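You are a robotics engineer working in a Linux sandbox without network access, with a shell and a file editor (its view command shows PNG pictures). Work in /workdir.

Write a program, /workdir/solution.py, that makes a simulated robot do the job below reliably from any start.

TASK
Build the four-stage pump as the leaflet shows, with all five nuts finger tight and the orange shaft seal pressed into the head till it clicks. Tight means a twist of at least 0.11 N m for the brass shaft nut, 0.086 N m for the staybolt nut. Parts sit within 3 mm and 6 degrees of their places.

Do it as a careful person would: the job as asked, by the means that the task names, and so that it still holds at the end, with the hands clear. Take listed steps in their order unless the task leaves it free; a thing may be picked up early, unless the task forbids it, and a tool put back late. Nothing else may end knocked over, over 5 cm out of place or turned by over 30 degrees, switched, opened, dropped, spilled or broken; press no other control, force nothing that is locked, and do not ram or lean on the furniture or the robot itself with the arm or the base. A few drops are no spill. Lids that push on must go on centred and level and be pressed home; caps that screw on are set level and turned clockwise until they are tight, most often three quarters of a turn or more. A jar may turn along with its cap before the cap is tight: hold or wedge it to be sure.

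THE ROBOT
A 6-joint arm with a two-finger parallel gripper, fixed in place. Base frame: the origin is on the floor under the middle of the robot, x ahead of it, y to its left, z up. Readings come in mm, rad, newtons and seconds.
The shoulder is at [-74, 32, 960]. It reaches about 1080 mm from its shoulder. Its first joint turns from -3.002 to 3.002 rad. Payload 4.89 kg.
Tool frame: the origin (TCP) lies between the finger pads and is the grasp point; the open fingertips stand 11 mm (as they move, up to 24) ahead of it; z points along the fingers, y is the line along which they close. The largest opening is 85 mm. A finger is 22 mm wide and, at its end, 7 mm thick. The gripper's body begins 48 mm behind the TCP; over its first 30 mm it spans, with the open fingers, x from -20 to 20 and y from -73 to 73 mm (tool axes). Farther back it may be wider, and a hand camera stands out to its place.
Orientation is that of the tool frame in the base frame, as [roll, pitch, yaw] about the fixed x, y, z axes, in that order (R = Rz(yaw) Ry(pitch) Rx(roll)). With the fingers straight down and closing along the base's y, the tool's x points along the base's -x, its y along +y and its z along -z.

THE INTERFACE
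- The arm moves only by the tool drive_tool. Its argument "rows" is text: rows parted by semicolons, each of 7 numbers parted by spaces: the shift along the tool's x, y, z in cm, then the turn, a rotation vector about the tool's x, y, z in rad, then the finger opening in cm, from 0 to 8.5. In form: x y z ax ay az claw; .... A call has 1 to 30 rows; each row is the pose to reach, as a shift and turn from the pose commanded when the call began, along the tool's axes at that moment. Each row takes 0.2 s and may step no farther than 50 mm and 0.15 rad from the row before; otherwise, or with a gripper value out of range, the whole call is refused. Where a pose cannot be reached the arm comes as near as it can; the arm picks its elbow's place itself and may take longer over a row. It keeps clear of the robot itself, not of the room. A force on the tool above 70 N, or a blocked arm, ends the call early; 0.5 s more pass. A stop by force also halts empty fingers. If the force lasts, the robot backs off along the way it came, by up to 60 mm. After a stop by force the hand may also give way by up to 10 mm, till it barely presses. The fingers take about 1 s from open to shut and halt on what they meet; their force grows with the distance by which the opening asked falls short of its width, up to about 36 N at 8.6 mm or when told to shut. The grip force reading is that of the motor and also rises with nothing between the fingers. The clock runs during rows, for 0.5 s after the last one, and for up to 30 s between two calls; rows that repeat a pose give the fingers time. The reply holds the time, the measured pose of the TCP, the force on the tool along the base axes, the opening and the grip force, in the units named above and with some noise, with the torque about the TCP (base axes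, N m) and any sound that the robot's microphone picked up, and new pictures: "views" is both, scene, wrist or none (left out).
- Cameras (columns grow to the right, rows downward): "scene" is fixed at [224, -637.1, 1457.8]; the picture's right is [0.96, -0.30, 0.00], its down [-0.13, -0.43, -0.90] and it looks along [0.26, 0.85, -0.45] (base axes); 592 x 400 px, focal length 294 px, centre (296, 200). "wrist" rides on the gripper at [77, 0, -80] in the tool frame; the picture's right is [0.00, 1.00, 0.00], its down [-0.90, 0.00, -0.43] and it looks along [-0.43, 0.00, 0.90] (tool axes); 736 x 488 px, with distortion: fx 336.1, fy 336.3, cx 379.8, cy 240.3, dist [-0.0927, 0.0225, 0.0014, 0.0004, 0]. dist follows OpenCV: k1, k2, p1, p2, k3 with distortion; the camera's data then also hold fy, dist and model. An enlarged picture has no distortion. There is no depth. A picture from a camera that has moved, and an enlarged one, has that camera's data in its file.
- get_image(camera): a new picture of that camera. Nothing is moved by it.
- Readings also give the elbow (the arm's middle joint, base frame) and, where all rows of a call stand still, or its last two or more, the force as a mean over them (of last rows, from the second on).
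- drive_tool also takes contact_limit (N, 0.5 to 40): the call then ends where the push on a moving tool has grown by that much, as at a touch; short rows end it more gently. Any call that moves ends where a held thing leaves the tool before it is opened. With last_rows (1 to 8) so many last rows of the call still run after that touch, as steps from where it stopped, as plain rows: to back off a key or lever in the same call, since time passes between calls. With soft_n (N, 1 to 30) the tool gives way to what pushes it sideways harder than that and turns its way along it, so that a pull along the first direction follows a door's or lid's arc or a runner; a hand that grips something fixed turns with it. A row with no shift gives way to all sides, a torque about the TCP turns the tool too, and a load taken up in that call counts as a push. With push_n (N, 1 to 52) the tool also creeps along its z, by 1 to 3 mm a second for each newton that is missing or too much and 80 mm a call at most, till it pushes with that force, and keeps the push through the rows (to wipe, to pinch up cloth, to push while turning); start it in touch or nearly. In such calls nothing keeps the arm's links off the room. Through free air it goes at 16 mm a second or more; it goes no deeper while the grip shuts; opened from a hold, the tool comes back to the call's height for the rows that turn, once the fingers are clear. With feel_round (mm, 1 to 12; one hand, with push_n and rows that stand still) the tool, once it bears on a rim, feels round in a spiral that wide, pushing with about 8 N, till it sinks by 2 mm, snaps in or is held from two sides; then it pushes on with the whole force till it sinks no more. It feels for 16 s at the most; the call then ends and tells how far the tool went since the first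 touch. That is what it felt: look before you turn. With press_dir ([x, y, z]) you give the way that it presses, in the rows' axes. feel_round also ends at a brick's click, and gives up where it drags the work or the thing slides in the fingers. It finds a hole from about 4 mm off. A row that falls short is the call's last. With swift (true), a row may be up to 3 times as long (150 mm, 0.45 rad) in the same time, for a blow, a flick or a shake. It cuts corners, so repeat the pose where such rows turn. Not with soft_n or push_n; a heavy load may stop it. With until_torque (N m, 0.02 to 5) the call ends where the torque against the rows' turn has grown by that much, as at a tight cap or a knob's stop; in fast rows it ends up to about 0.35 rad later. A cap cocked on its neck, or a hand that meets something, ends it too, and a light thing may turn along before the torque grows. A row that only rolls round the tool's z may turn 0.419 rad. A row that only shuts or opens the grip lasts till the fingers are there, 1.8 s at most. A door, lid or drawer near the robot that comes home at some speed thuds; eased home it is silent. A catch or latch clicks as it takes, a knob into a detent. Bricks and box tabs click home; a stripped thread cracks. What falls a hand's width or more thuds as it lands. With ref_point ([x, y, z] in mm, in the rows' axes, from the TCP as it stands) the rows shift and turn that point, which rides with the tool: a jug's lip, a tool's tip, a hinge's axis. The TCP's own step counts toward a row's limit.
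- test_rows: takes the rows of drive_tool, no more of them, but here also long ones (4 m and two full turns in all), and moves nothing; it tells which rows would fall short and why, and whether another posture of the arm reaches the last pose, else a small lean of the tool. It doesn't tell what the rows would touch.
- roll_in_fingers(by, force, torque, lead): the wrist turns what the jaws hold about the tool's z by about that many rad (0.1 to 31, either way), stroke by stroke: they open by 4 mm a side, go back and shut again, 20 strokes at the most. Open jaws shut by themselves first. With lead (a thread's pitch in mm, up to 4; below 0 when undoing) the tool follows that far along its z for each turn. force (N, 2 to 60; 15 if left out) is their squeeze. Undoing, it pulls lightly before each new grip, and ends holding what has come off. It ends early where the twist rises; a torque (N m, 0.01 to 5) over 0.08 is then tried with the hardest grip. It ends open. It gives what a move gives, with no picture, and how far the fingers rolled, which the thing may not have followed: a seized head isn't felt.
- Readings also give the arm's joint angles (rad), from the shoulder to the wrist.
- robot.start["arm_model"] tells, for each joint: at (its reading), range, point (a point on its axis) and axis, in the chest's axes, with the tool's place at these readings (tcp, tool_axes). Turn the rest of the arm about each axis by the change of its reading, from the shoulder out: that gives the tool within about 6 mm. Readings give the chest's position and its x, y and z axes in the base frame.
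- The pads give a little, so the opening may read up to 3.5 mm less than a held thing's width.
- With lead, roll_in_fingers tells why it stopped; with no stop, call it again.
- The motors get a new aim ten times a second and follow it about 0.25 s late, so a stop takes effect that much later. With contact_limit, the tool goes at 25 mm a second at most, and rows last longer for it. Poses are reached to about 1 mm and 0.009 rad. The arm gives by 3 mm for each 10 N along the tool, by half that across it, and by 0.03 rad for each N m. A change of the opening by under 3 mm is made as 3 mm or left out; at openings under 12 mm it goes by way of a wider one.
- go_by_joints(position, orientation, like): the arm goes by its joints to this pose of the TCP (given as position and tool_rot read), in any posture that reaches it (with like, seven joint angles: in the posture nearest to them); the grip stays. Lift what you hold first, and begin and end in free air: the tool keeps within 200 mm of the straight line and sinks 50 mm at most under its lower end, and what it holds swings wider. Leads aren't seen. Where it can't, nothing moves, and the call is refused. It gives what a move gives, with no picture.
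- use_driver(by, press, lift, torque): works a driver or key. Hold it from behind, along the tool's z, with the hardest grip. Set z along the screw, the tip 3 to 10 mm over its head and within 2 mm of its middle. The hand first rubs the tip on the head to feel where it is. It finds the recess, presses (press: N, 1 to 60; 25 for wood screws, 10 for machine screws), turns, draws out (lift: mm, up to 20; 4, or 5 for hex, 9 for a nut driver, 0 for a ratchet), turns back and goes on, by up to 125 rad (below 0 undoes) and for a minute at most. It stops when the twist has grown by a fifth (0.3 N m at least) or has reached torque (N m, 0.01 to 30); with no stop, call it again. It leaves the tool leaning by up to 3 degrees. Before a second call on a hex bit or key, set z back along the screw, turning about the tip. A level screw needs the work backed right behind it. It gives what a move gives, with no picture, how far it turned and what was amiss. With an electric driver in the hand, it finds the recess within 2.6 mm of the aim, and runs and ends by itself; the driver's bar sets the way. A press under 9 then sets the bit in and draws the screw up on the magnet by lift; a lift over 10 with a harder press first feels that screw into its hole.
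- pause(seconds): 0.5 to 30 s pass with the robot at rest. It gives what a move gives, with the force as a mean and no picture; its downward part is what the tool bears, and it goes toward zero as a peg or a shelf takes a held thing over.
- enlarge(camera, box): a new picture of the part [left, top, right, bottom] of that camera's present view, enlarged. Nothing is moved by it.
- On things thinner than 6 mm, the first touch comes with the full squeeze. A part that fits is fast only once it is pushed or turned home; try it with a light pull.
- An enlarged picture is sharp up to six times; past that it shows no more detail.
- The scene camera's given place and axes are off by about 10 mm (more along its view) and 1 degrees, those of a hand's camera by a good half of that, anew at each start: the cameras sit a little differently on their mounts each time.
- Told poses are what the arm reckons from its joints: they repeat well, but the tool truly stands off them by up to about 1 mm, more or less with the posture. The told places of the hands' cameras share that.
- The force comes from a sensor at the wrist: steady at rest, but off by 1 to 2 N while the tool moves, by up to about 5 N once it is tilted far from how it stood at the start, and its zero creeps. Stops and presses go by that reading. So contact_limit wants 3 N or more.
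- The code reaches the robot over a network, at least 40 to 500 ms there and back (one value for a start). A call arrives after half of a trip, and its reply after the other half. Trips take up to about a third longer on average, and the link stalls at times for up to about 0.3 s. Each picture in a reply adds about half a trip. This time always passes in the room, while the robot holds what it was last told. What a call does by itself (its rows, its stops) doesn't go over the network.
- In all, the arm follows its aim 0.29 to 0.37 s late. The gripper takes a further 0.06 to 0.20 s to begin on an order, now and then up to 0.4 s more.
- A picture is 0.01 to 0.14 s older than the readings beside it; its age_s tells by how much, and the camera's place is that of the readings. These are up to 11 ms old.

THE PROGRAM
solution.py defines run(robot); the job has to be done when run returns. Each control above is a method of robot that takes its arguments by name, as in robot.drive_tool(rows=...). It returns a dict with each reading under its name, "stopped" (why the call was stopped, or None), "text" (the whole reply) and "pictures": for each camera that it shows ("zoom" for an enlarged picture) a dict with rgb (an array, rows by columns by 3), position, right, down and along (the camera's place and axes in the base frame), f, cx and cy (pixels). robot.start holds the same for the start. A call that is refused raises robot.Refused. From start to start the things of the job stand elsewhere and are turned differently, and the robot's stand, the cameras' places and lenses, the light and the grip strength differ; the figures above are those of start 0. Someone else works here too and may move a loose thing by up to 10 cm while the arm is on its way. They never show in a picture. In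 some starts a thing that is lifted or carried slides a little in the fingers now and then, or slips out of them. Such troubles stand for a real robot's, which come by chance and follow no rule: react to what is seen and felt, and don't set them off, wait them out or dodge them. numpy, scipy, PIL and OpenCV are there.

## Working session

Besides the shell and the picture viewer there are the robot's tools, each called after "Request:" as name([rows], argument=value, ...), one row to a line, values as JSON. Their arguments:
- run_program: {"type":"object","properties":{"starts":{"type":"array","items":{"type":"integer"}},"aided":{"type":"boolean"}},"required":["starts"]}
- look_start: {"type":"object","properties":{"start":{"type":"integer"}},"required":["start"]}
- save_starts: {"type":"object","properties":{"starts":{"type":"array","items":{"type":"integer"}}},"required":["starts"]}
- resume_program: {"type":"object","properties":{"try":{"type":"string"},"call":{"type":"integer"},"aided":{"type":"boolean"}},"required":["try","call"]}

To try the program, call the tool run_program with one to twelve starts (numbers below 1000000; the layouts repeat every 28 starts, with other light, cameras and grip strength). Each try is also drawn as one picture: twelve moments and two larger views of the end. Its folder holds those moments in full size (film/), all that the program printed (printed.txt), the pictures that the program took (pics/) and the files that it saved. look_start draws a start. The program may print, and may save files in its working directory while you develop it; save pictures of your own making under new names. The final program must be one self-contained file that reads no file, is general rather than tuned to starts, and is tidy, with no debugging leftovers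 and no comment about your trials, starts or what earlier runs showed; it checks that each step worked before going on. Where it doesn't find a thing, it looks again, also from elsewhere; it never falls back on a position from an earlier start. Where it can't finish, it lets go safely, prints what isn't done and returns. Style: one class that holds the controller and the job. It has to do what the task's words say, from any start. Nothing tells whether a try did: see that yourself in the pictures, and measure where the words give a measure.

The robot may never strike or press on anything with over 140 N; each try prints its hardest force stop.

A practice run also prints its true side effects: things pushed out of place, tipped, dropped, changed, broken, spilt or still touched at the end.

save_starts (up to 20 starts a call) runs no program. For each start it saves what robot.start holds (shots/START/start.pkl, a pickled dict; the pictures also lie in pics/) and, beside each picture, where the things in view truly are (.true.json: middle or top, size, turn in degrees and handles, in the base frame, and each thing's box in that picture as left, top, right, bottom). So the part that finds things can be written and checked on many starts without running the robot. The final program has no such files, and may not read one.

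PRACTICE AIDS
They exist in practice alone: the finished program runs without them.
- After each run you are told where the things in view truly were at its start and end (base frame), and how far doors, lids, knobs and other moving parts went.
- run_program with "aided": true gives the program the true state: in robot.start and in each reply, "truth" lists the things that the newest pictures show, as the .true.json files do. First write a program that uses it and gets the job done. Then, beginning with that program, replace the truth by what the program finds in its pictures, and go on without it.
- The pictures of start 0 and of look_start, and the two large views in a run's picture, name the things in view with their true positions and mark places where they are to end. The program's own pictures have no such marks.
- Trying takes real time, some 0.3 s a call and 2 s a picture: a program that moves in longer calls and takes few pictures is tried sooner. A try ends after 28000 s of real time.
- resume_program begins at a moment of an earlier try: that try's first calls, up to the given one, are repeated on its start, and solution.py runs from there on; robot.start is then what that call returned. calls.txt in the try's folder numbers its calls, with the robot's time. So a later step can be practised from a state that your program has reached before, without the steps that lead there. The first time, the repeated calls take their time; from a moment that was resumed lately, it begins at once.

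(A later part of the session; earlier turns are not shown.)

```bash
cd /workdir && wc -l dev/pump.py && cat dev/mk.sh && cat dev/devlog.py
```

```text
891 dev/pump.py
#!/bin/sh
# usage: mk.sh [STOP] [RESUME]
cd /workdir; { cat dev/pump.py; echo "STOP=${1:-99}; RESUME='${2:-}'"; cat dev/devlog.py; } > solution.py; python3 -m py_compile solution.py


import pickle as _pk, time as _time, traceback as _tb, sys as _sys
_LOG=open('log.txt','w'); _FITS=[]; _J=[None]
np.set_printoptions(precision=2,suppress=True,linewidth=220)
def _say(*a):
    j=_J[0]; _LOG.write('%4d %6.1f '%(j.robot.n,j.reply['time'])+' '.join(str(x) for x in a)+'\n'); _LOG.flush()
class _Rob:
    def __init__(s,r): s.r=r; s.n=0; s.start=r.start; s.Refused=r.Refused; s.z=0; s.truth=None
    def __getattr__(s,name):
        f=getattr(s.r,name)
        def g(**k):
            try: d=f(**k)
            except s.Refused as e: _say('REFUSED',name,e); raise
            s.n+=1
            if name=='enlarge': s.z+=1
            if d.get('truth'): s.truth=d['truth']
            if name in('drive_tool','roll_in_fingers','pause'):
                ex=[l for l in d['text'].split('\n') if not l.startswith(('time','position','tool_rot','wrist_force','torque','gripper_','joint','elbow','chest','mean force'))]
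                _say('   ',name[:5],{a:b for a,b in k.items() if a!='rows'} or '',np.array(d['position']),'F',d['wrist_force'],'w',d['gripper_width'],' | '.join(ex)[:170])
            if name=='test_rows' and 'short' in d['text']: _say('    test',d['text'][:150].replace('\n',' '))
            return d
        return g
_fit0=fit_part
def fit_part(view,kind,starts,half,yaws,leeway,axes=EYE):
    r=_fit0(view,kind,starts,half,yaws,leeway,axes); who=_sys._getframe(1).f_code.co_name; j=_J[0]
    name=[n for n,k in KINDS.items() if k is kind][0]
    _FITS.append(dict(who=who,name=name,z=view.z,view={k:v for k,v in vars(view).items() if k!='rgb'},starts=starts,half=half,yaws=yaws,leeway=leeway,axes=axes,res=r,tool=(j.position,j.rot),n=j.robot.n,base=(j.base,j.yaw)))
    ref=starts[0][1] if len(starts)==1 else starts[2][1]
    _say('fit',who,name,'%.2f'%r[0],r[2],'d',(r[2]-ref)@axes,'turn',np.degrees(turn_of(r[1]@starts[0][0].T)@axes))
    return r
class Dev(PumpBuilder):
    def look(s,points=None):
        v=super().look(points); v.z=s.robot.z; return v
    def note(s,e): _say('SETBACK',e); s.setbacks.append('%d:%s'%(len(STEPS)-len(s.steps),e))
    def install(s,name,seat):
        k=len(STEPS)-len(s.steps); _say('STEP',k,name)
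        _pk.dump({a:b for a,b in vars(s).items() if a not in('robot','reply','bare')}|{'bare':np.packbits(s.bare)},open('state%02d.pkl'%k,'wb')); _pk.dump(_FITS,open('fits.pkl','wb'))
        if k>=STOP: raise LookupError('dev stop')
        super().install(name,seat)
    def pick(s,g):
        _say('PICK',g.part.name,g.part.place,'r %.0f'%s.polar(g.part.place)[0],{k:round(float(v),2) for k,v in vars(g).items() if k!='part'}); super().pick(g)
    def find_on_pump(s,kind,seat):
        r=super().find_on_pump(kind,seat); T=s.robot.truth or []; T=T.get('things',[]) if isinstance(T,dict) else T
        _say('ONPUMP',r,[(t['name'].split()[-1],(np.array(t['centre'])-s.base).round().tolist(),t['tilt']) for t in T if apart(np.array(t['centre']),seat)<25 and t['centre'][2]>seat[2]-3]); return r
    def nudge(s,*a): _say('NUDGE'); s.setbacks.append('%d:nudge'%(len(STEPS)-len(s.steps))); super().nudge(*a)
    def let_go(s):
        _say('LETGO',s.held.name,(s.position+s.rot@s.held.place-s.base)@s.base_rot(),'held',s.held.place); super().let_go()
    def set_down(s): _say('SET DOWN'); super().set_down()
    def survey(s):
        _say('SURVEY',s.missing()); super().survey(); _say('SURVEYED missing',s.missing(),len(s.parts),'base',s.base,s.yaw)
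def run(robot):
    j=Dev(_Rob(robot)); _J[0]=j; j.setbacks=[]
    if RESUME:
        st=_pk.load(open(RESUME,'rb')); st['bare']=np.unpackbits(st['bare'])[:j.bare.size].reshape(j.bare.shape).astype(bool)
        for p in st['parts']: p.kind=KINDS[p.name]
        vars(j).update(st); j.find_base=lambda:None; j.setbacks=[]
    try: j.build()
    finally: _pk.dump(_FITS,open('fits.pkl','wb')); print(j.setbacks)
```

```bash
cd /workdir && sed -n 1,520p dev/pump.py
```

```text
"""Builds the four-stage pump. Lengths are in mm, angles in rad, poses in the base frame.

The hand camera is calibrated on the pump base, the loose parts are found by their edges, and each
is picked up, measured in the fingers, put on and checked. A part's place is the middle of its underside.
"""
from types import SimpleNamespace as Record

import cv2
import numpy as np
from scipy.ndimage import maximum_filter, maximum_filter1d
from scipy.optimize import least_squares
from scipy.spatial.transform import Rotation

EYE = np.eye(3)
UP = EYE[2]


def turn(vector):
    return Rotation.from_rotvec(vector).as_matrix()


def turn_of(matrix):
    return Rotation.from_matrix(matrix).as_rotvec()


def wrap(angle, period=2 * np.pi):
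    return (angle + period / 2) % period - period / 2


def upright(yaw, lean=0.0):
    """Tool pointing down, its camera on the side opposite to yaw; lean tips the fingers toward yaw."""
    return turn(UP * yaw) @ np.diag([-1.0, 1.0, -1.0]) @ turn([0, -lean, 0])


def yaw_of(rot):
    return np.arctan2(-rot[0, 1], rot[1, 1])


def apart(a, b):
    return np.linalg.norm(a[..., :2] - b[..., :2], axis=-1)


def square(half, step, height=0.0):
    g = np.arange(-round(half / step), round(half / step) + 1) * step
    x, y = np.meshgrid(g, g)
    return np.stack([x, y, np.full(x.shape, height)], -1)


def ring(radius, height, count=36, at=(0, 0)):
    a = (np.arange(count) + 0.5) * 2 * np.pi / count
    return np.stack([np.cos(a), np.sin(a), 0 * a], 1) * radius + [*at, height]


def circle(radius, height, sign, count=36, at=(0, 0)):
    """Edge samples (point, way to the bright side); sign 1 is bright inside."""
    return np.hstack([ring(radius, height, count, at), ring(-sign, 0, count)])


def flats(apothems, height, sign, length, count, phase=0.0):
    """Edge samples on the sides of a polygon; at phase 0 the first side faces +y."""
    rows = []
    for k, apothem in enumerate(apothems):
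        rot = turn(UP * (phase + 2 * np.pi * k / len(apothems)))
        rows += [[*rot @ [x, apothem, height], *-sign * rot[:, 1]] for x in np.linspace(-length / 2, length / 2, count)]
    return np.array(rows)


def part_kind(edges, radius, height, width, depth, early, cell, period=0.0, spin=0.175, offset=0.0, lead=0.0,
              channels=(0, 1, 2), light=(-9, 9), warmth=(-0.3, 0.3)):
    """A kind of part.

    width: the opening that holds it; depth: the fingertips' height over its underside; offset: the grip's
    distance from its axis; early: how far above its seat the carrying ends; cell, spin: steps of the search
    in a picture; period: its symmetry; lead: its thread's pitch; light, warmth: its tint against the bench.
    """
    return Record(edges=np.vstack(edges), radius=radius, height=height, width=width, depth=depth, early=early, cell=cell,
                  period=period, yaws=np.arange(0, period, spin) if period else np.zeros(1), offset=offset, lead=lead,
                  channels=list(channels), light=light, warmth=warmth)


HEX = np.pi / 3
CORNERS = [(40, 40), (-40, 40), (40, -40), (-40, -40)]
SPIGOT = np.vstack([circle(38.35, 46.9, 1, 48), circle(35.5, 46.9, -1, 48)])
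BASE = np.vstack([SPIGOT, *(circle(3.75, 153.5, 1, 16, at) for at in CORNERS), circle(3.2, 170.8, 1, 16),
                  flats([75.1, 80.1] * 2, 8.9, -1, 130, 14)])
BOSS = np.vstack([circle(19.1, 24.5, 1), circle(13.15, 24.5, -1)])
KINDS = {
    "head": part_kind([BOSS, flats([51.25] * 4, 10.8, 1, 80, 10), *(circle(6.25, 10.8, -1, 12, at) for at in CORNERS)],
                      radius=70, height=25, width=40, depth=14, early=0, cell=0.7, period=np.pi / 2, spin=0.03,
                      channels=[2], warmth=(-9, -0.2)),
    "jacket": part_kind([circle(41.9, 91.1, 1, 48), circle(40.8, 91.1, -1, 48)],
                        radius=43, height=91, width=3.6, depth=75, early=17, cell=0.6, offset=41.8, warmth=(-0.5, 0.5)),
    "chamber": part_kind([circle(37.65, 24.4, 1, 48), circle(35.85, 24.4, -1, 48), circle(11.25, 3, -1)],
                         radius=38, height=25, width=76, depth=7, early=0, cell=0.7, warmth=(-0.5, 0.5)),
    "impeller": part_kind([flats([6.75] * 6, 11.7, -1, 6, 6, HEX / 2), circle(9.85, 11.7, 1), circle(28.25, 2.2, 1, 48)],
                          radius=29, height=12, width=56.7, depth=1, early=19, cell=0.6, period=HEX, warmth=(0.05, 9)),
    "seal": part_kind([circle(11.2, 10, 1), circle(5.7, 10, -1)],
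                      radius=12, height=10, width=23.9, depth=3, early=5, cell=0.5, channels=[0], warmth=(0.6, 9)),
    "shaft nut": part_kind([flats([8.85] * 6, 11, 1, 8, 6), circle(7.0, 11, -1)],
                           radius=11, height=11, width=18.7, depth=2, early=10.4, cell=0.5, period=HEX, lead=1.75,
                           warmth=(0.18, 9)),
    "sleeve": part_kind([circle(9.5, 10, 1), circle(8.15, 10, -1)],
                        radius=10.5, height=10, width=20.8, depth=2, early=0, cell=0.45, light=(-9, -0.2)),
    "staybolt nut": part_kind([flats([7.85] * 6, 9.6, 1, 7, 6), circle(6.05, 9.6, -1)],
                              radius=10, height=10, width=16.9, depth=2, early=8, cell=0.5, period=HEX, lead=1.5,
                              light=(-0.7, 9)),
}
STAGE = [("chamber", 43.5), ("impeller", 50), ("sleeve", 62)]
STEPS = ([(name, (0, 0, height + 22 * stage)) for stage in range(4) for name, height in STAGE][:-1]
         + [("shaft nut", (0, 0, 128)), ("jacket", (0, 0, 43.5)), ("head", (0, 0, 133))]
         + [("staybolt nut", (*CORNERS[k], 144)) for k in (0, 3, 1, 2)] + [("seal", (0, 0, 153))])
STATIONS = [(0, 30), (-340, 30), (340, 30), (-170, 150), (170, 150), (-170, -90), (170, -90),
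            (-520, 150), (520, 150), (-520, -90), (520, -90)]
SHAFT_TOP = 171
NUT_TORQUE = 0.2
USUAL_BENCH = 740.0
CAMERA_AT = np.array([77.0, 0.0, -80.0])
WRIST_BACK, WRIST_ASIDE, ARM_REACH = 242, 136, 913
MAP_HALF, MAP_CELL = 900, 2


def fingertip(opening):
    """How far the fingertips stand ahead of the TCP."""
    return np.sqrt(57.15 ** 2 - (opening / 2 - 5.2) ** 2) - 32.2


def hand_outline(opening):
    """Points on the fingers, their links, the gripper's body and the camera, in tool axes."""
    tip, half = fingertip(opening), opening / 2
    levels = [(tip, 11, half, half + 7.5), (tip - 6, 11, half, half + 13.5), (tip - 34, 13, half, half + 15),
              (tip - 42, 15, half, half + 32), (-48, 19, 0, 55 + 0.22 * opening), (-68, 20, 60, 64 + 0.11 * opening)]
    points = [(x, side * y, z) for z, wide, inner, outer in levels for x in (-wide, 0, wide) for side in (-1, 1)
              for y in np.linspace(inner, outer, int((outer - inner) / 14) + 2)]
    points += [(x, y, -80) for x in (-53, -35, 70, 84, 98) for y in (-14, 0, 14)] + [(98, 0, -100), (54, 0, -105)]
    return np.vstack([points, *(ring(39, z, 16) for z in (-92, -120, -150, -180))])


def gaps(points, blocks):
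    """How far each point lies beside and above each block (x, y, yaw, half length, half width, rounding, top)."""
    local = ((points[:, 0] + 1j * points[:, 1])[:, None] - blocks[:, 0] - 1j * blocks[:, 1]) * np.exp(-1j * blocks[:, 2])
    beside = np.hypot(np.maximum(abs(local.real) - blocks[:, 3], 0), np.maximum(abs(local.imag) - blocks[:, 4], 0))
    return beside - blocks[:, 5], points[:, 2:] - blocks[:, 6]


def project(view, points):
    q = (points - view.at) @ view.axes
    return q[..., :2] / np.maximum(q[..., 2:], 1) * view.f + view.centre


def sample(image, pixels):
    """Picture values at these pixels, NaN outside."""
    flat = pixels.reshape(-1, 2).astype(np.float32)
    padded = np.resize(flat, (-(-len(flat) // 1024), 1024, 2))
    values = cv2.remap(image, padded, None, cv2.INTER_LINEAR, borderValue=(np.nan,) * 4)
    return values.reshape(-1, *image.shape[2:])[:len(flat)].reshape(pixels.shape[:-1] + image.shape[2:])


def in_channels(view, kind):
    return Record(**{**vars(view), "rgb": view.rgb[..., kind.channels]})


def edges_seen(view, kind, rot, place):
    """A kind's edges; for a dark part also its outline against the lighter ground, as seen from this camera."""
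    if kind.light[1] > 0:
        return kind.edges
    outline = circle(kind.radius, 1, -1, 48)
    outline[outline[:, 3:] @ rot.T @ (view.at - place) < 0, 2] = kind.height - 1
    return np.vstack([kind.edges, outline])


def brightness(view, place, blur):
    """Log brightness, blurred by so many mm at this place."""
    sigma = max(0.6, blur * view.f / max((place - view.at) @ view.axes[:, 2], 50))
    return np.log(cv2.GaussianBlur(view.rgb.mean(-1), (0, 0), sigma) + 12)


def match(view, edges, rot, centre, half, step, yaws=(0,)):
    """How well the edges fit for each shift in the model's plane: scores, places, yaws."""
    image = brightness(view, centre, 0.6 * step)
    n = round(half / step)
    scores = np.zeros((len(yaws), 2 * n + 1, 2 * n + 1), np.float32)
    for height in np.unique(edges[:, 2]):
        level = edges[edges[:, 2] == height]
        m = int(np.hypot(level[:, 0], level[:, 1]).max() / step) + 2
        flat = sample(image, project(view, square((n + m) * step, step, height) @ rot.T + centre))
        slope = np.dstack(np.gradient(flat)[::-1])
        slope = np.nan_to_num(slope / np.sqrt((slope ** 2).sum(-1, keepdims=True) + 0.05 ** 2))
        for k, yaw in enumerate(yaws):
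            spin = turn(UP * yaw)[:2, :2]
            cells = np.rint(level[:, :2] @ spin.T / step).astype(int) + m
            kernel = np.zeros((2 * m + 1, 2 * m + 1, 2), np.float32)
            np.add.at(kernel, (cells[:, 1], cells[:, 0]), level[:, 3:5] @ spin.T)
            scores[k] += cv2.matchTemplate(slope, kernel, cv2.TM_CCORR)
    return scores.max(0) / len(edges), square(n * step, step) @ rot.T + centre, np.asarray(yaws)[scores.argmax(0)]


def best_match(view, edges, starts, half, step, yaws=(0,)):
    """The best of match() over several (rot, centre) starts: score, rot, place."""
    best = (-1, None, None)
    for rot, centre in starts:
        scores, places, angles = match(view, edges, rot, centre, half, step, yaws)
        i = np.unravel_index(scores.argmax(), scores.shape)
        if scores[i] > best[0]:
            best = (scores[i], rot @ turn(UP * angles[i]), places[i])
    return best


def trace(view, edges, rot, place, span):
    """For each edge sample the sight ray (camera axes) of the picture's edge near it, and its weight."""
    points, normals = edges[:, :3] @ rot.T + place, edges[:, 3:] @ rot.T
    steps = np.linspace(-span, span, 21)
    gap = max(span / 5, 0.8 * np.linalg.norm(place - view.at) / view.f)
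    image = brightness(view, place, 0.6 * gap)
    ahead, behind = (sample(image, project(view, points[:, None] + normals[:, None] * (steps + side)[:, None]))
                     for side in (gap, -gap))
    rise = np.nan_to_num(ahead - behind)
    peaks = np.zeros(rise.shape, bool)
    peaks[:, 1:-1] = (rise[:, 1:-1] > rise[:, :-2]) & (rise[:, 1:-1] >= rise[:, 2:]) & (rise[:, 1:-1] > 0)
    merit = peaks * rise / np.hypot(rise, 0.15) * (1 - 0.6 * (steps / span) ** 2)
    rows, k = np.arange(len(edges)), np.clip(merit.argmax(1), 1, 19)
    a, b, c = (rise[rows, k + j] for j in (-1, 0, 1))
    shift = steps[k] + np.clip(0.5 * (c - a) / np.maximum(2 * b - a - c, 1e-6), -1, 1) * span / 10
    rays = (points + normals * shift[:, None] - view.at) @ view.axes
    return rays, np.maximum(merit[rows, k], 0)


def misfit(at, axes, edges, rot, place, rays):
    """Distances between the model's edges and the sight rays."""
    across = np.cross(np.cross(edges[:, 3:], UP) @ rot.T, rays @ axes.T)
    return ((edges[:, :3] @ rot.T + place - at) * across).sum(1) / np.linalg.norm(across, axis=1)


def softened(errors, weights, scale):
    return errors / scale / (1 + (errors / scale) ** 2) ** 0.35 * weights


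def refine(view, edges, rot, place, leeway, spans, axes=EYE):
    """Fit a pose to the picture; leeway is the expected error of its shifts along and turns about these axes."""
    leeway, x = np.array(leeway, float), np.zeros(6)

    def pose(x):
        return turn(axes @ (x[3:] * leeway[3:])) @ rot, place + axes @ (x[:3] * leeway[:3])

    def errors(x):
        return np.r_[softened(misfit(view.at, view.axes, edges, *pose(x), rays), weights, span / 5), x]

    for span in spans:
        rays, weights = trace(view, edges, *pose(x), span)
        weights = weights * np.sqrt(40 / len(edges))
        x = least_squares(errors, x, method="lm", max_nfev=150).x
    return trace(view, edges, *pose(x), spans[-1])[1].mean(), *pose(x)


def fit_part(view, kind, starts, half, yaws, leeway, axes=EYE):
    """Search for a part round these starts and fit its pose: score, rot, place."""
    view, edges = in_channels(view, kind), edges_seen(view, kind, *starts[0])
    score, rot, place = best_match(view, edges, starts, half, kind.cell, yaws)
    return score, *refine(view, edges, rot, place, np.array(leeway) * [1, 1, 1, 1, 1, kind.period > 0], (1.0, 0.5), axes)[1:]


def tint_suits(view, kind, place):
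    """Whether the thing at this place differs from its surroundings as this kind does."""
    inside = np.vstack([ring(share * min(kind.radius, 43), kind.height) for share in (0.6, 0.72, 0.85)])
    inside, around = (np.log(sample(view.rgb, project(view, points + place)) + 8)
                      for points in (inside, ring(kind.radius + 9, 0)))
    inside, around = (values[~np.isnan(values[:, 0])] for values in (inside, around))
    if not len(inside) or not len(around):
        return False
    tint = inside - np.median(around, 0)
    light, warmth = np.median(tint.mean(1)), np.percentile(tint[:, 0] - tint[:, 2], 75)
    return kind.light[0] < light < kind.light[1] and kind.warmth[0] < warmth < kind.warmth[1]


def spot_parts(view, name, bench):
    """Places on the bench where the picture may show this kind of part, with their scores."""
    kind = KINDS[name]
    sight = view.axes @ np.r_[(np.array(view.rgb.shape[1::-1]) / 2 - view.centre) / view.f, 1]
    centre = view.at + sight * (bench + kind.height - view.at[2]) / sight[2] - kind.height * UP
    edges, yaws = (BOSS, (0,)) if name == "head" else (edges_seen(view, kind, EYE, centre), kind.yaws)
    scores, places, _ = match(in_channels(view, kind), edges, EYE, centre, 165, kind.cell, yaws)
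    peaks = (scores == maximum_filter(scores, 31)) & (scores > (0.24 if name in ("sleeve", "jacket") else 0.4))
    return [(score, name, place) for score, place in zip(scores[peaks], places[peaks]) if tint_suits(view, kind, place)]


def ring_mean(image, inner, outer, step):
    distance = np.linalg.norm(square(outer, step), axis=-1)
    kernel = ((distance >= inner) & (distance <= outer)).astype(np.float32)
    return cv2.filter2D(image, -1, kernel / kernel.sum())


def spot_base(view, bench):
    """The score and place of what looks most like a bright ring on a blue block."""
    places = square(650, 2) + [*(view.at + 500 * view.axes[:, 2])[:2], bench]
    rgb = np.nan_to_num(sample(view.rgb, project(view, places + 46 * UP)))
    blue = np.clip(((rgb[..., 2] - rgb[..., 0]) / (rgb.sum(-1) + 30) - 0.06) / 0.08, 0, 1)
    red = np.log(rgb[..., 0] + 20)
    ridge = np.tanh(np.maximum(cv2.GaussianBlur(red, (0, 0), 0.6) - cv2.medianBlur(red, 5), 0) / 0.15)
    scores = (ring_mean(blue, 14, 31, 2) * ring_mean(blue, 42, 50, 2)
              * (ring_mean(ridge, 35, 38.6, 2) - ring_mean(ridge, 24, 32, 2)))
    i = np.unravel_index(scores.argmax(), scores.shape)
    return scores[i], places[i]


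def bare_patch(view, places, near):
    """Which of these map cells belong to the plain, unbroken surface that fills most of the near ones."""
    shade = np.log(sample(cv2.GaussianBlur(view.rgb, (0, 0), 1.0), project(view, places)) + 12)
    plain = np.hypot(*np.gradient(shade, axis=(0, 1))).max(-1) < 0.035
    labels = cv2.connectedComponents(cv2.erode(plain.astype(np.uint8), np.ones((3, 3), np.uint8)), connectivity=4)[1]
    return labels == 1 + np.bincount(labels[near], minlength=2)[1:].argmax()


def distance_from(cells):
    return cv2.distanceTransform((~cells).astype(np.uint8), cv2.DIST_L2, 5) * MAP_CELL


class PumpBuilder:
    """The controller and the job. A RuntimeError is a setback that is tried again; a LookupError ends the job."""

    def __init__(self, robot):
        self.robot = robot
        start = robot.start
        self.read(start)
        self.aim = self.position, self.rot
        self.opening = min(start["gripper_width"], 85.0)
        self.shoulder = np.array(start["chest position"]) + start["arm_model"]["point"][0]
        lens = start["pictures"]["wrist"]
        self.lens = Record(f=lens["f"], centre=np.array([lens["cx"], lens["cy"]]), size=lens["rgb"].shape[1::-1],
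                           axes=self.rot.T @ np.array([lens["right"], lens["down"], lens["along"]]).T)
        self.mount_error = np.zeros(6)
        self.base, self.yaw = None, 0.0
        self.bare = np.zeros(square(MAP_HALF, MAP_CELL).shape[:2], bool)
        self.bench_cells, self.scenery = np.zeros((0, 3)), []
        self.parts, self.held, self.last_seen = [], None, None
        self.steps, self.capped = list(STEPS), False

    # Moving

    def read(self, reply):
        self.reply = reply
        self.position = np.array(reply["position"], float)
        self.rot = Rotation.from_euler("xyz", reply["tool_rot"]).as_matrix()
        return reply

    def polar(self, point):
        x, y = point[:2] - self.shoulder[:2]
        return np.hypot(x, y), np.arctan2(y, x)

    def at_polar(self, radius, azimuth, height):
        return np.array([*self.shoulder[:2] + radius * np.array([np.cos(azimuth), np.sin(azimuth)]), height])

    def heading(self, point):
        """The direction of the arm's plane with the wrist over this point."""
        radius, azimuth = self.polar(point)
        return azimuth - np.arcsin(min(WRIST_ASIDE / radius, 1))

    def overreach(self, place, rot):
        return np.linalg.norm(place - WRIST_BACK * rot[:, 2] - self.shoulder) - ARM_REACH

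    def rows(self, poses):
        (place, rot), swing, rows = self.aim, np.zeros(3), []
        for p, r in poses:
            short = turn_of(rot.T @ r)
            long = short * (1 - 2 * np.pi / max(np.linalg.norm(short), 1e-6))
            swing = short if np.linalg.norm(short - swing) <= np.linalg.norm(long - swing) else long
            rows.append(" ".join(f"{v:.5f}" for v in [*(p - place) @ rot / 10, *swing, self.opening / 10]))
        return ";".join(rows)

    def drive(self, waypoints, step=45.0, rest=1, **options):
        """Go through the poses in straight legs; False if the robot stopped on the way."""
        poses, (place, rot) = [], self.aim
        for p, r in waypoints:
            swing = turn_of(rot.T @ r)
            count = int(max(np.linalg.norm(p - place) / step, np.linalg.norm(swing) / 0.135)) + 1
            poses += [(place + (p - place) * k / count, rot @ turn(swing * k / count)) for k in range(1, count + 1)]
            place, rot = p, r
        for first in range(0, len(poses), 24):
            batch = poses[first:first + 24]
            place, rot = batch[-1]
            reply = self.read(self.robot.drive_tool(rows=self.rows(batch + batch[-1:] * rest), **options))
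            arrived = not reply["stopped"] and np.linalg.norm(place - self.position) < 8
            if arrived:
                self.aim = (place + self.position) / 2, turn(0.3 * turn_of(self.rot @ rot.T)) @ rot
            else:
                self.aim = self.position, self.rot
            self.check_hold()
            if not arrived:
                return False
        return True

    def settle(self, place, rot):
        """Close in on a pose nearby."""
        for _ in range(3):
            self.drive([(place, rot)])
            if apart(place, self.position) < 0.4:
                break

    def grip(self, opening):
        self.opening = opening
        self.read(self.robot.drive_tool(rows=self.rows([self.aim] * 3)))

    def rise(self, height, step=45.0):
        if height > self.position[2]:
            self.drive([(np.r_[self.aim[0][:2], height], self.aim[1])], step)

    def arc(self, goal, rot):
        """Poses from here to the goal, swung round the robot's column with the wrist kept unwound."""
        (radius, azimuth), (new_radius, new_azimuth) = self.polar(self.position), self.polar(goal)
        joints, heading = self.reply["joint angles"], self.heading(goal)
        wound = joints[0] - joints[-1]
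        yaw, new_yaw = wound + wrap(yaw_of(self.rot) - wound), heading + wrap(yaw_of(rot) - heading)
        tilt, new_tilt = turn_of(upright(yaw).T @ self.rot), turn_of(upright(new_yaw).T @ rot)
        count = int(max(apart(goal, self.position) / 36, abs(new_yaw - yaw) / 0.12)) + 1
        mixed = np.linspace([radius, azimuth, self.position[2], yaw, *tilt],
                            [new_radius, new_azimuth, goal[2], new_yaw, *new_tilt], count + 1)
        return [(self.at_polar(*m[:3]), upright(m[3]) @ turn(m[4:])) for m in mixed]

    def blocks(self, without=None):
        """All that stands on the bench, as blocks for gaps()."""
        (x, y, bench), yaw = self.base, self.yaw
        tower = (52, 52, 0, bench + 156) if self.capped else (0, 0, 44, bench + 135)
        blocks = [(x, y, yaw, 75, 80, 0, bench + 16), (x, y, yaw, 52, 52, 0, bench + 47), (x, y, yaw, 20, 76, 0, bench + 45),
                  (x, y, yaw, *tower), (x, y, 0, 0, 0, 7, bench + SHAFT_TOP)]
        blocks += [(*self.on_base((*at, 0))[:2], 0, 0, 0, 5, bench + 154) for at in CORNERS]
        for part in self.others(without):
            if part.name == "head":
                blocks += [(*part.place[:2], part.yaw, 44, 44, 8, bench + 11), (*part.place[:2], 0, 0, 0, 20, bench + 25)]
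            else:
                blocks.append((*part.place[:2], 0, 0, 0, part.kind.radius, bench + part.kind.height))
        return np.array(blocks + self.scenery)

    def body(self, place, rot, outline):
        """The tool's outline at this pose, with the underside of the wrist and the forearm."""
        wrist = place - WRIST_BACK * rot[:, 2]
        right = turn(UP * self.heading(wrist)) @ [0, -1, 0]
        inward = np.cross(right, rot[:, 2])
        corner = wrist + 100 * inward / np.linalg.norm(inward)
        forearm = corner + 127 * right
        legs = [(wrist, corner), (corner, forearm), (forearm, 0.7 * forearm + 0.3 * (self.shoulder + 127 * right))]
        return np.vstack([outline @ rot.T + place, *(np.linspace(a, b, 8) - 46 * UP for a, b in legs)])

    def route(self, goal, rot):
        """The arc to the goal, raised over whatever hand or load would come near, and leaning where the arm is short."""
        outline, floor, blocks = hand_outline(self.opening), 110, self.blocks()
        if self.held:
            radius, floor = self.held.kind.radius, 35
            load = np.vstack([ring(radius, 0, 16), ring(radius / 2, 0, 8)]) @ self.held.rot.T + self.held.place
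            outline = np.vstack([hand_outline(self.held.kind.width), load])
        poses, heights = self.arc(goal, rot), []
        for place, r in poses:
            points = self.body(place, r, outline)
            beside, above = gaps(points, blocks)
            lift = np.max(14 - above[beside < 20], initial=self.base[2] + floor - points[:, 2].min())
            heights.append(max(place[2] + lift, min(goal[2], self.position[2])))
        poses = [(np.r_[p[:2], z], r) for (p, r), z in zip(poses, maximum_filter1d(heights, 3))] + [(goal, rot)]
        return [(p, turn(turn(UP * self.polar(p)[1]) @ [0, -max(self.overreach(p, r), 0) / 225, 0]) @ r) for p, r in poses]

    def travel(self, goal, rot):
        if not self.drive(self.route(goal, rot), 36.0 if self.held else 45.0):
            raise RuntimeError("the arm was stopped on its way")

    # Seeing

    def camera(self, at, axes):
        return at + axes @ self.mount_error[:3], axes @ turn(self.mount_error[3:])

    def look(self, points=None):
        """A picture of the hand camera, enlarged to hold these points."""
        size = np.array(self.lens.size)
        low, high = np.zeros(2), size
        if points is not None:
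            at, axes = self.camera(self.position + self.rot @ CAMERA_AT, self.rot @ self.lens.axes)
            pixels = project(Record(at=at, axes=axes, f=self.lens.f, centre=self.lens.centre), points)
            extent = size * np.clip((np.ptp(pixels, axis=0) / size).max(), 1 / 6, 1)
            low = np.clip((pixels.min(0) + pixels.max(0) - extent) / 2, 0, size - extent)
            high = low + extent
        picture = self.robot.enlarge(camera="wrist", box=[int(v) for v in (*low, *high)])["pictures"]["zoom"]
        told = np.array(picture["position"], float), np.array([picture[k] for k in ("right", "down", "along")]).T
        at, axes = self.camera(*told)
        return Record(rgb=picture["rgb"].astype(np.float32), told=told, at=at, axes=axes, f=picture["f"],
                      centre=np.array([picture["cx"], picture["cy"]]))

    def look_at_part(self, kind, place, margin=12, above=0):
        return self.look(np.vstack([ring(kind.radius + margin, z) for z in (max(kind.height - 25, 0), kind.height + above)]) + place)

    def look_at_base(self, place, margin):
        return self.look(np.vstack([ring(85 + margin, 8), ring(62 + margin, 153)]) + place)

    def base_rot(self):
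        """The base's axes: x along its ports, y away from the robot."""
        return turn(UP * (self.yaw - np.pi / 2))

    def on_base(self, points):
        return np.asarray(points) @ self.base_rot().T + self.base

    def find_base(self):
        radius, azimuth = self.polar(self.position)
        for swing in (0, 0.6, -0.6, 1.2, -1.2):
            self.drive(self.arc(self.at_polar(radius, azimuth + swing, USUAL_BENCH + 400), upright(azimuth + swing)))
            view = self.look()
            score, place = max((spot_base(view, USUAL_BENCH + rise) for rise in (-40, -20, 0, 20, 40)), key=lambda s: s[0])
            if score > 0.12 and self.measure_base(place) and self.calibrate():
                return
        raise LookupError("the pump base was not found")

    def measure_base(self, place):
        azimuth = self.polar(place)[1]
        self.drive(self.arc(place + 330 * UP, upright(azimuth)))
        view = self.look_at_base(place, 45)
        _, _, place = best_match(view, SPIGOT, [(EYE, place + rise * UP) for rise in range(-48, 49, 8)], 60, 1.2)
        sight = place + 46 * UP - view.at
        starts = [(EYE, place + sight / sight[2] * rise) for rise in (-8, -4, 0, 4, 8)]
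        _, rot, place = best_match(view, BASE, starts, 3, 1.2, np.arange(0, np.pi / 2, 0.03))
        score, rot, self.base = max((refine(view, BASE, rot @ turn(UP * quarter), place, [5, 5, 5, .01, .01, .05], (3, 1.5, 0.8))
                                     for quarter in (0, np.pi / 2)), key=lambda fit: fit[0])
        self.yaw = azimuth + wrap(yaw_of(rot) + np.pi / 2 - azimuth, np.pi)
        return score > 0.5

    def calibrate(self):
        """Fit the camera's true place on the hand and the base's pose to pictures from several sides."""
        azimuth, views = self.polar(self.base)[1], []
```

```bash
cd /workdir && sed -n 520,900p dev/pump.py
```

```text
        azimuth, views = self.polar(self.base)[1], []

        def errors(x):
            self.mount_error, self.base, self.yaw = x[:6], x[6:9], x[9]
            misses = [softened(misfit(*self.camera(*told), BASE, self.base_rot(), self.base, rays), 0.3 * weights, 0.5)
                      for told, rays, weights in views]
            return np.concatenate([*misses, x[:3] / 5, x[3:6] / 0.01])

        for swing, lean in [(1.0, 0), (2.0, 0), (1.2, 0.3), (0, -0.45), (-1.2, 0.3), (-2.2, 0), (-1.1, 0), (0, 0)]:
            rot = upright(azimuth + swing, lean)
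            self.drive(self.arc(self.base + 150 * UP - 95 * rot[:, 2], rot), rest=2)
            view = self.look_at_base(self.base, 10)
            _, rot, place = best_match(view, BASE, [(self.base_rot(), self.base + rise * UP) for rise in (-3, 0, 3)], 16, 1.0)
            score, rot, place = refine(view, BASE, rot, place, [3, 3, 3, .01, .01, .01], (3, 1.5, 0.8))
            if score > 0.4:
                views.append((view.told, *trace(view, BASE, rot, place, 0.8)))
                errors(least_squares(errors, np.r_[self.mount_error, self.base, self.yaw], x_scale="jac").x)
        return len(views) >= 5

    def missing(self):
        return [name for name in KINDS if sum(part.name == name for part in self.parts) < sum(step[0] == name for step in self.steps)]

    def survey(self):
        """Search the bench until all the parts that are still needed are known, first where one was last seen."""
        stations = list(self.on_base([(*station, 0) for station in STATIONS]))
        if self.last_seen is not None:
            stations.insert(0, np.r_[self.last_seen[:2], self.base[2]])
            self.last_seen = None
        for station in stations:
            names = self.missing()
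            if not names:
                return
            radius, azimuth = self.polar(station)
            self.opening = 85.0
            self.travel(self.at_polar(np.clip(radius - 90, 380, 780), azimuth, self.base[2] + 360), upright(azimuth))
            self.map_bench(station)
            leads = []
            for corner in ring(152, 0, 4):
                view = self.look((ring(190, 0, 4) + corner) @ turn(UP * azimuth).T + station)
                leads += [lead for name in names for lead in spot_parts(view, name, self.base[2])]
            tried = []
            for _, name, place in sorted(leads, key=lambda lead: (-max(KINDS[lead[1]].radius, 12), -lead[0])):
                taken = any(apart(part.place, place) < max(part.kind.radius, 15) for part in self.parts
                            if part.kind.radius + 3 > KINDS[name].radius)
                on_pump = (abs((place - self.base) @ self.base_rot())[:2] < [80, 75]).all()
                if not taken and not on_pump and not any(other == name and apart(at, place) < 5 for other, at in tried):
                    tried.append((name, place))
                    self.identify(name, place)

    def identify(self, name, place):
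        """Take a close picture of a lead and list the part that it shows, if any."""
        radius = KINDS[name].radius
        view = self.look_at_part(KINDS[name], place)
        fits = [(*fit_part(view, kind, [(EYE, place)], 4, kind.yaws, [1, 1, 1, 0, 0, .05]), other) for other, kind in KINDS.items()
                if abs(kind.radius - radius) < 3 and tint_suits(view, kind, place)]
        score, rot, place, name = max(fits, key=lambda fit: fit[0], default=(0, None, None, None))
        if score > 0.5:
            self.parts = [part for part in self.parts if apart(part.place, place) > radius]
            self.parts.append(Record(name=name, kind=KINDS[name], place=np.r_[place[:2], self.base[2]], yaw=yaw_of(rot), foiled=[]))

    def map_bench(self, station):
        """Extend the map of the bench top; a wide patch behind the pump that isn't bare is the leaflet, leaning back."""
        cells = square(MAP_HALF, MAP_CELL)
        places = self.on_base(cells)
        self.bare |= bare_patch(self.look(), places, apart(places, station) < 160)
        covered = ~self.bare & (distance_from(distance_from(self.bare) > 100) < 140)
        self.bench_cells = places[::5, ::5][distance_from(covered)[::5, ::5] > 90]
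        behind = np.cumsum(covered & (cells[..., 1] > 130), 0) * MAP_CELL
        tops = np.dstack([places[..., :2], self.base[2] + 5 + 2.5 * behind])[::8, ::8]
        standing = (covered & (behind > 0) & (behind < 110))[::8, ::8]
        self.scenery = [(x, y, self.yaw, 8, 8, 0, top) for x, y, top in tops[standing]]

    def sight(self, part):
        """Measure a listed part anew from where the hand is."""
        view = self.look_at_part(part.kind, part.place)
        score, rot, place = fit_part(view, part.kind, [(turn(UP * part.yaw), part.place)], 5, part.kind.yaws, [1, 1, .1, 0, 0, .05])
        if score < 0.4:
            self.parts, self.last_seen = self.others(part), part.place
            raise RuntimeError(f"the {part.name} isn't where it was")
        part.place = np.r_[place[:2], self.base[2]]
        part.yaw += wrap(yaw_of(rot) - part.yaw, part.kind.period or 2 * np.pi)

    def others(self, part):
        return [other for other in self.parts if other is not part]

    # Picking up and setting down

    def grasp_pose(self, part, grasp):
        kind, yaw, lean = part.kind, part.yaw + grasp.swing, grasp.lean
        tips = [np.clip(20 * lean, -7, 7), kind.offset, kind.depth * np.cos(lean) + 11 * abs(np.sin(lean))]
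        rot = upright(yaw, lean)
        return part.place + turn(UP * yaw) @ tips - rot[:, 2] * fingertip(kind.width), rot

    def hover_pose(self, part, grasp):
        place, rot = self.grasp_pose(part, grasp)
        return place + (112 - part.kind.depth) * UP, rot

    def choose_grasp(self, part):
        """The best way to take a part; it is direct if the part can go on the pump without a second grip."""
        kind, options = part.kind, []
        for k in range(36):
            aligned = kind.period != HEX or k % 6 == 0
            for lean in np.arange(-4, 5) * 0.15:
                grasp = Record(part=part, swing=k * np.pi / 18, lean=lean, direct=aligned and lean == 0)
                place, rot = self.grasp_pose(part, grasp)
                wound = abs(wrap(yaw_of(rot) - self.heading(place)))
                foiled = sum(abs(wrap(yaw_of(rot) - yaw)) < 0.5 for yaw in part.foiled)
                grasp.cost = 40 * (not grasp.direct) + 10 * (not aligned) + 40 * abs(lean) + 3 * wound + 25 * foiled
                if wound < 2.9 and self.overreach(place, rot) < 0:
                    options.append(grasp)
        blocks, best = self.blocks(without=part), Record(part=part, cost=np.inf)
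        for grasp in sorted(options, key=lambda option: option.cost):
            if grasp.cost >= best.cost:
                break
            place, rot = self.grasp_pose(part, grasp)
            penalties = {}
            for slack, penalty in ((7, 0), (3.5, 5)):
                opening = min(kind.width + 2 * slack + 2, 85)
                clear = np.maximum(*gaps(self.body(place, rot, hand_outline(opening)), blocks)).min()
                penalties[opening] = penalty + 6 * max(6 - clear, 0) + 100 * (clear < 1)
            grasp.opening = min(penalties, key=penalties.get)
            grasp.cost += penalties[grasp.opening]
            if grasp.cost < best.cost and self.reachable(self.route(*self.hover_pose(part, grasp)) + [(place, rot)]):
                best = grasp
        return best

    def reachable(self, poses):
        poses = poses[::-len(poses) // 28][::-1]
        return "fall short" not in self.robot.test_rows(rows=self.rows(poses))["text"]

    def pick(self, grasp):
        """Look at the part from above and again from between the fingers, then grip and lift it."""
        part, kind = grasp.part, grasp.part.kind
        if grasp.cost == np.inf:
            raise LookupError(f"the {part.name} is out of reach")
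        self.opening = grasp.opening
        self.travel(*self.hover_pose(part, grasp))
        self.sight(part)
        place, rot = self.grasp_pose(part, grasp)
        part.foiled.append(yaw_of(rot))
        if not self.drive([(place + 60 * UP * (kind.height < 50) + 25 * UP, rot), (place, rot)], contact_limit=6):
            if self.position[2] > place[2] + 2:
                raise RuntimeError(f"the fingers were stopped above the {part.name}")
        if apart(place, self.position) > 1:
            self.drive([(place, rot)])
        self.grip(0)
        width = self.reply["gripper_width"]
        if not max(kind.width - 6, 2) < width < kind.width + 4:
            self.grip(grasp.opening)
            raise RuntimeError(f"the grip missed the {part.name}")
        self.parts = self.others(part)
        place = (part.place - self.position) @ self.rot
        self.held = Record(name=part.name, kind=kind, width=width, rot=self.rot.T @ turn(UP * part.yaw),
                           place=np.array([place[0], -kind.offset, place[2]]))
        self.rise(self.position[2] + 20, step=10)

    def check_hold(self):
        if self.held and ("left the tool" in self.reply["text"] or self.reply["gripper_width"] < max(self.held.width - 4, 1.5)):
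            name, self.last_seen, self.held = self.held.name, self.position + self.rot @ self.held.place, None
            raise RuntimeError(f"the {name} slipped out of the fingers")

    def let_go(self):
        width, self.held = self.held.width, None
        self.grip(min(width + 9, 85))

    def carrying_pose(self, place, yaw):
        """The tool's pose that has the held part upright at this place, turned to this yaw."""
        rot = turn(UP * yaw) @ self.held.rot.T
        return place - rot @ self.held.place, rot

    def set_down(self):
        """Put the held part on the nearest roomy spot within easy reach."""
        held, spots = self.held, self.bench_cells
        beside = gaps(spots, self.blocks())[0].min(1) - held.kind.radius
        radii = apart(spots, self.shoulder)
        cost = (apart(spots, self.position) + 12 * np.maximum(55 - beside, 0) + 12 * np.maximum(abs(radii - 620) - 220, 0)
                + 6 * np.maximum(190 - apart(spots, self.base), 0))
        spot = spots[cost.argmin()]
        yaw = yaw_of(self.rot @ held.rot) + self.polar(spot)[1] - yaw_of(self.rot)
        place, rot = self.carrying_pose(spot, yaw)
        self.travel(place + 35 * UP, rot)
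        self.drive([(place - 3 * UP, rot)], contact_limit=5)
        self.let_go()
        self.parts.append(Record(name=held.name, kind=held.kind, place=spot, yaw=yaw, foiled=[]))
        self.rise(place[2] + 112 - held.kind.depth)

    def fetch(self, name):
        """Take a part of this kind with an upright grip, after moving it to a handier spot if need be."""
        for _ in range(3):
            if self.last_seen is not None or not any(part.name == name for part in self.parts):
                self.survey()
            grasps = []
            for part in sorted(self.parts, key=lambda part: abs(apart(part.place, self.shoulder) - 600)):
                if part.name == name and not any(grasp.cost < 12 for grasp in grasps):
                    grasps.append(self.choose_grasp(part))
            if not grasps:
                raise LookupError(f"no {name} was found")
            grasp = min(grasps, key=lambda option: option.cost)
            self.pick(grasp)
            if grasp.direct:
                return
            self.set_down()
        raise RuntimeError(f"the {name} can't be taken upright")

    def clear_round_pump(self):
        """Move the small parts that the head would make hard to get at."""
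        for part in [part for part in self.parts if part.name != "head" and apart(part.place, self.base) < 170]:
            self.capped = True
            awkward = self.choose_grasp(part).cost > 25
            self.capped = False
            if awkward:
                self.pick(self.choose_grasp(part))
                self.set_down()

    # Assembling

    def seat_pose(self, seat):
        """The tool's pose that has the held part on this seat, with the fingers between the staybolts."""
        yaw = yaw_of(upright(self.yaw) @ self.held.rot)
        if self.held.kind.period and not self.held.kind.lead:
            yaw -= wrap(yaw - self.yaw, self.held.kind.period)
        return self.carrying_pose(seat, yaw)

    def inspect_load(self):
        """Measure how the part sits in the fingers."""
        held, kind = self.held, self.held.kind
        rot, place = self.rot @ held.rot, self.position + self.rot @ held.place
        view = self.look_at_part(kind, place - 4 * UP, above=6)
        starts = [(rot, place + self.rot[:, 2] * slide) for slide in np.arange(-2, 9, 1.0)]
        score, rot, place = fit_part(view, kind, starts, 0.8, (0,), [.3, .3, 2, .01 + .02 * bool(kind.offset), .03, .03], self.rot)
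        if score > 0.3:
            held.rot, held.place = self.rot.T @ rot, (place - self.position) @ self.rot
        return score > 0.3

    def deliver(self, seat):
        """Thread the held part on as far as the fingers can take it."""
        kind = self.held.kind
        above = np.r_[seat[:2], self.base[2] + SHAFT_TOP + 15]
        self.travel(*self.seat_pose(above))
        if not self.inspect_load():
            self.set_down()
            raise RuntimeError("the part sits badly in the fingers")
        self.settle(*self.seat_pose(above - 11 * UP))
        place, rot = self.seat_pose(seat + kind.early * UP)
        palm_stop = self.base[2] + SHAFT_TOP - 46
        place[2] = max(place[2], palm_stop)
        free = place[2] == palm_stop or kind.early > 15
        self.drive([(place - (0 if free else 3) * UP, rot)], contact_limit=6 if kind.lead else 12)
        if self.position[2] > place[2] + 3:
            raise RuntimeError("the part caught on its way down")
        if free and apart(place, self.position) > 0.4:
            self.settle(place, rot)

    def roll(self, by, lead):
        self.read(self.robot.roll_in_fingers(by=by, lead=lead, torque=NUT_TORQUE))
        self.aim, self.opening = (self.position, self.rot), self.reply["gripper_width"]
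        return self.reply["text"]

    def screw(self, kind, seat):
        """Start the nut, centre the hand on the thread and run the nut down till it is tight."""
        self.held = None
        self.roll(3, kind.lead)
        self.settle(np.r_[seat[:2], self.position[2]], upright(yaw_of(self.rot)))
        for _ in range(5):
            report = self.roll(31, kind.lead)
            if "rose to the torque" in report:
                return
            if "nothing" in report:
                break
        raise RuntimeError("the nut didn't get tight")

    def press_seal(self, seat):
        """Press the seal home with a fingertip on either side of the shaft."""
        self.rise(seat[2] + 50)
        self.grip(12.6)
        top = seat + (KINDS["seal"].height + fingertip(self.opening)) * UP
        self.settle(top + 14 * UP, upright(self.yaw))
        self.drive([(top, upright(self.yaw))], contact_limit=5)
        for force in (25, 38):
            self.read(self.robot.drive_tool(rows=self.rows([self.aim] * 10), push_n=force))
            home = "snap" in self.reply["text"] or "click" in self.reply["text"]
            if home:
                break
        self.aim = self.position, self.rot
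        self.rise(top[2] + 50)
        if not home:
            raise RuntimeError("the seal didn't click")

    def find_on_pump(self, kind, seat):
        """Look from above for the part on its rod: how far it is off its seat in the base's axes, or None."""
        rot = upright(self.yaw)
        self.rise(self.base[2] + SHAFT_TOP + 40)
        self.opening = max(self.opening, 50.0)
        self.travel(np.r_[seat[:2], self.base[2] + SHAFT_TOP + 45] + 25 * rot[:, 0], rot)
        view = self.look_at_part(kind, seat, margin=8, above=15)
        starts = [(turn(UP * self.yaw), seat + rise * UP) for rise in np.arange(-3, 18, 1.5)]
        play = 6 if kind is KINDS["chamber"] else 0.7
        score, rot, place = fit_part(view, kind, starts, play, kind.yaws if kind.lead else (0,), [play / 2, play / 2, 3, .03, .03, .05])
        return (place - seat) @ self.base_rot() if score > 0.25 else None

    def nudge(self, kind, seat, offset):
        """Push a chamber that rests off centre toward the shaft, from between the staybolts, till it drops in."""
        for axis in np.argsort(abs(offset[:2])):
            if abs(offset[axis]) < 0.7:
                continue
            outward = self.base_rot()[:, axis] * np.sign(offset[axis])
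            yaw = np.arctan2(-outward[1], -outward[0])
            rot = min((upright(yaw, 0.33), upright(yaw + np.pi, -0.33)), key=lambda r: abs(wrap(yaw_of(r) - self.heading(seat))))
            corner = rot @ [11 * np.sign(-outward @ rot[:, 0]), 0, fingertip(4)]
            home = seat + 18 * UP + (kind.radius - 0.3) * outward - corner
            self.opening = 4.0
            self.travel(home + 14 * outward + 60 * UP, rot)
            self.drive([(home + 10 * outward, rot)], contact_limit=5)
            self.drive([(home, rot)], step=1.5, contact_limit=6)
            self.drive([(home + 14 * outward, rot), (home + 14 * outward + 60 * UP, rot)])

    def install(self, name, seat):
        kind = KINDS[name]
        for _ in range(8):
            try:
                if name == "head" and not self.held:
                    self.clear_round_pump()
                if not self.held:
                    self.fetch(name)
                self.deliver(seat)
                if kind.lead:
                    self.screw(kind, seat)
                else:
                    self.let_go()
                if name == "seal":
                    self.press_seal(seat)
                self.capped |= name == "head"
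                offset = self.find_on_pump(kind, seat)
                for _ in range(4):
                    if name == "chamber" and offset is not None and offset[2] > 3:
                        self.nudge(kind, seat, offset)
                        offset = self.find_on_pump(kind, seat)
                return
            except (RuntimeError, self.robot.Refused) as setback:
                self.note(setback)
                self.withdraw()
        raise LookupError(f"the {name} could not be fitted")

    def note(self, setback):
        print(f"Trying again: {setback}")

    def withdraw(self):
        """Lift the hand straight out of whatever it is in."""
        try:
            near_pump = apart(self.position, self.base) < 70
            self.rise(self.base[2] + (SHAFT_TOP + 45 if near_pump else 135))
        except RuntimeError:
            self.withdraw()

    def build(self):
        try:
            self.find_base()
            self.survey()
            while self.steps:
                name, seat = self.steps[0]
                self.install(name, self.on_base(seat))
                self.steps.pop(0)
            self.rise(self.base[2] + 300)
            print("The pump is built.")
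        except (LookupError, RuntimeError, self.robot.Refused) as trouble:
            if self.held:
                self.set_down()
            print(f"Stopped: {trouble}. Not fitted: {', '.join(name for name, _ in self.steps)}.")


def run(robot):
    PumpBuilder(robot).build()
```

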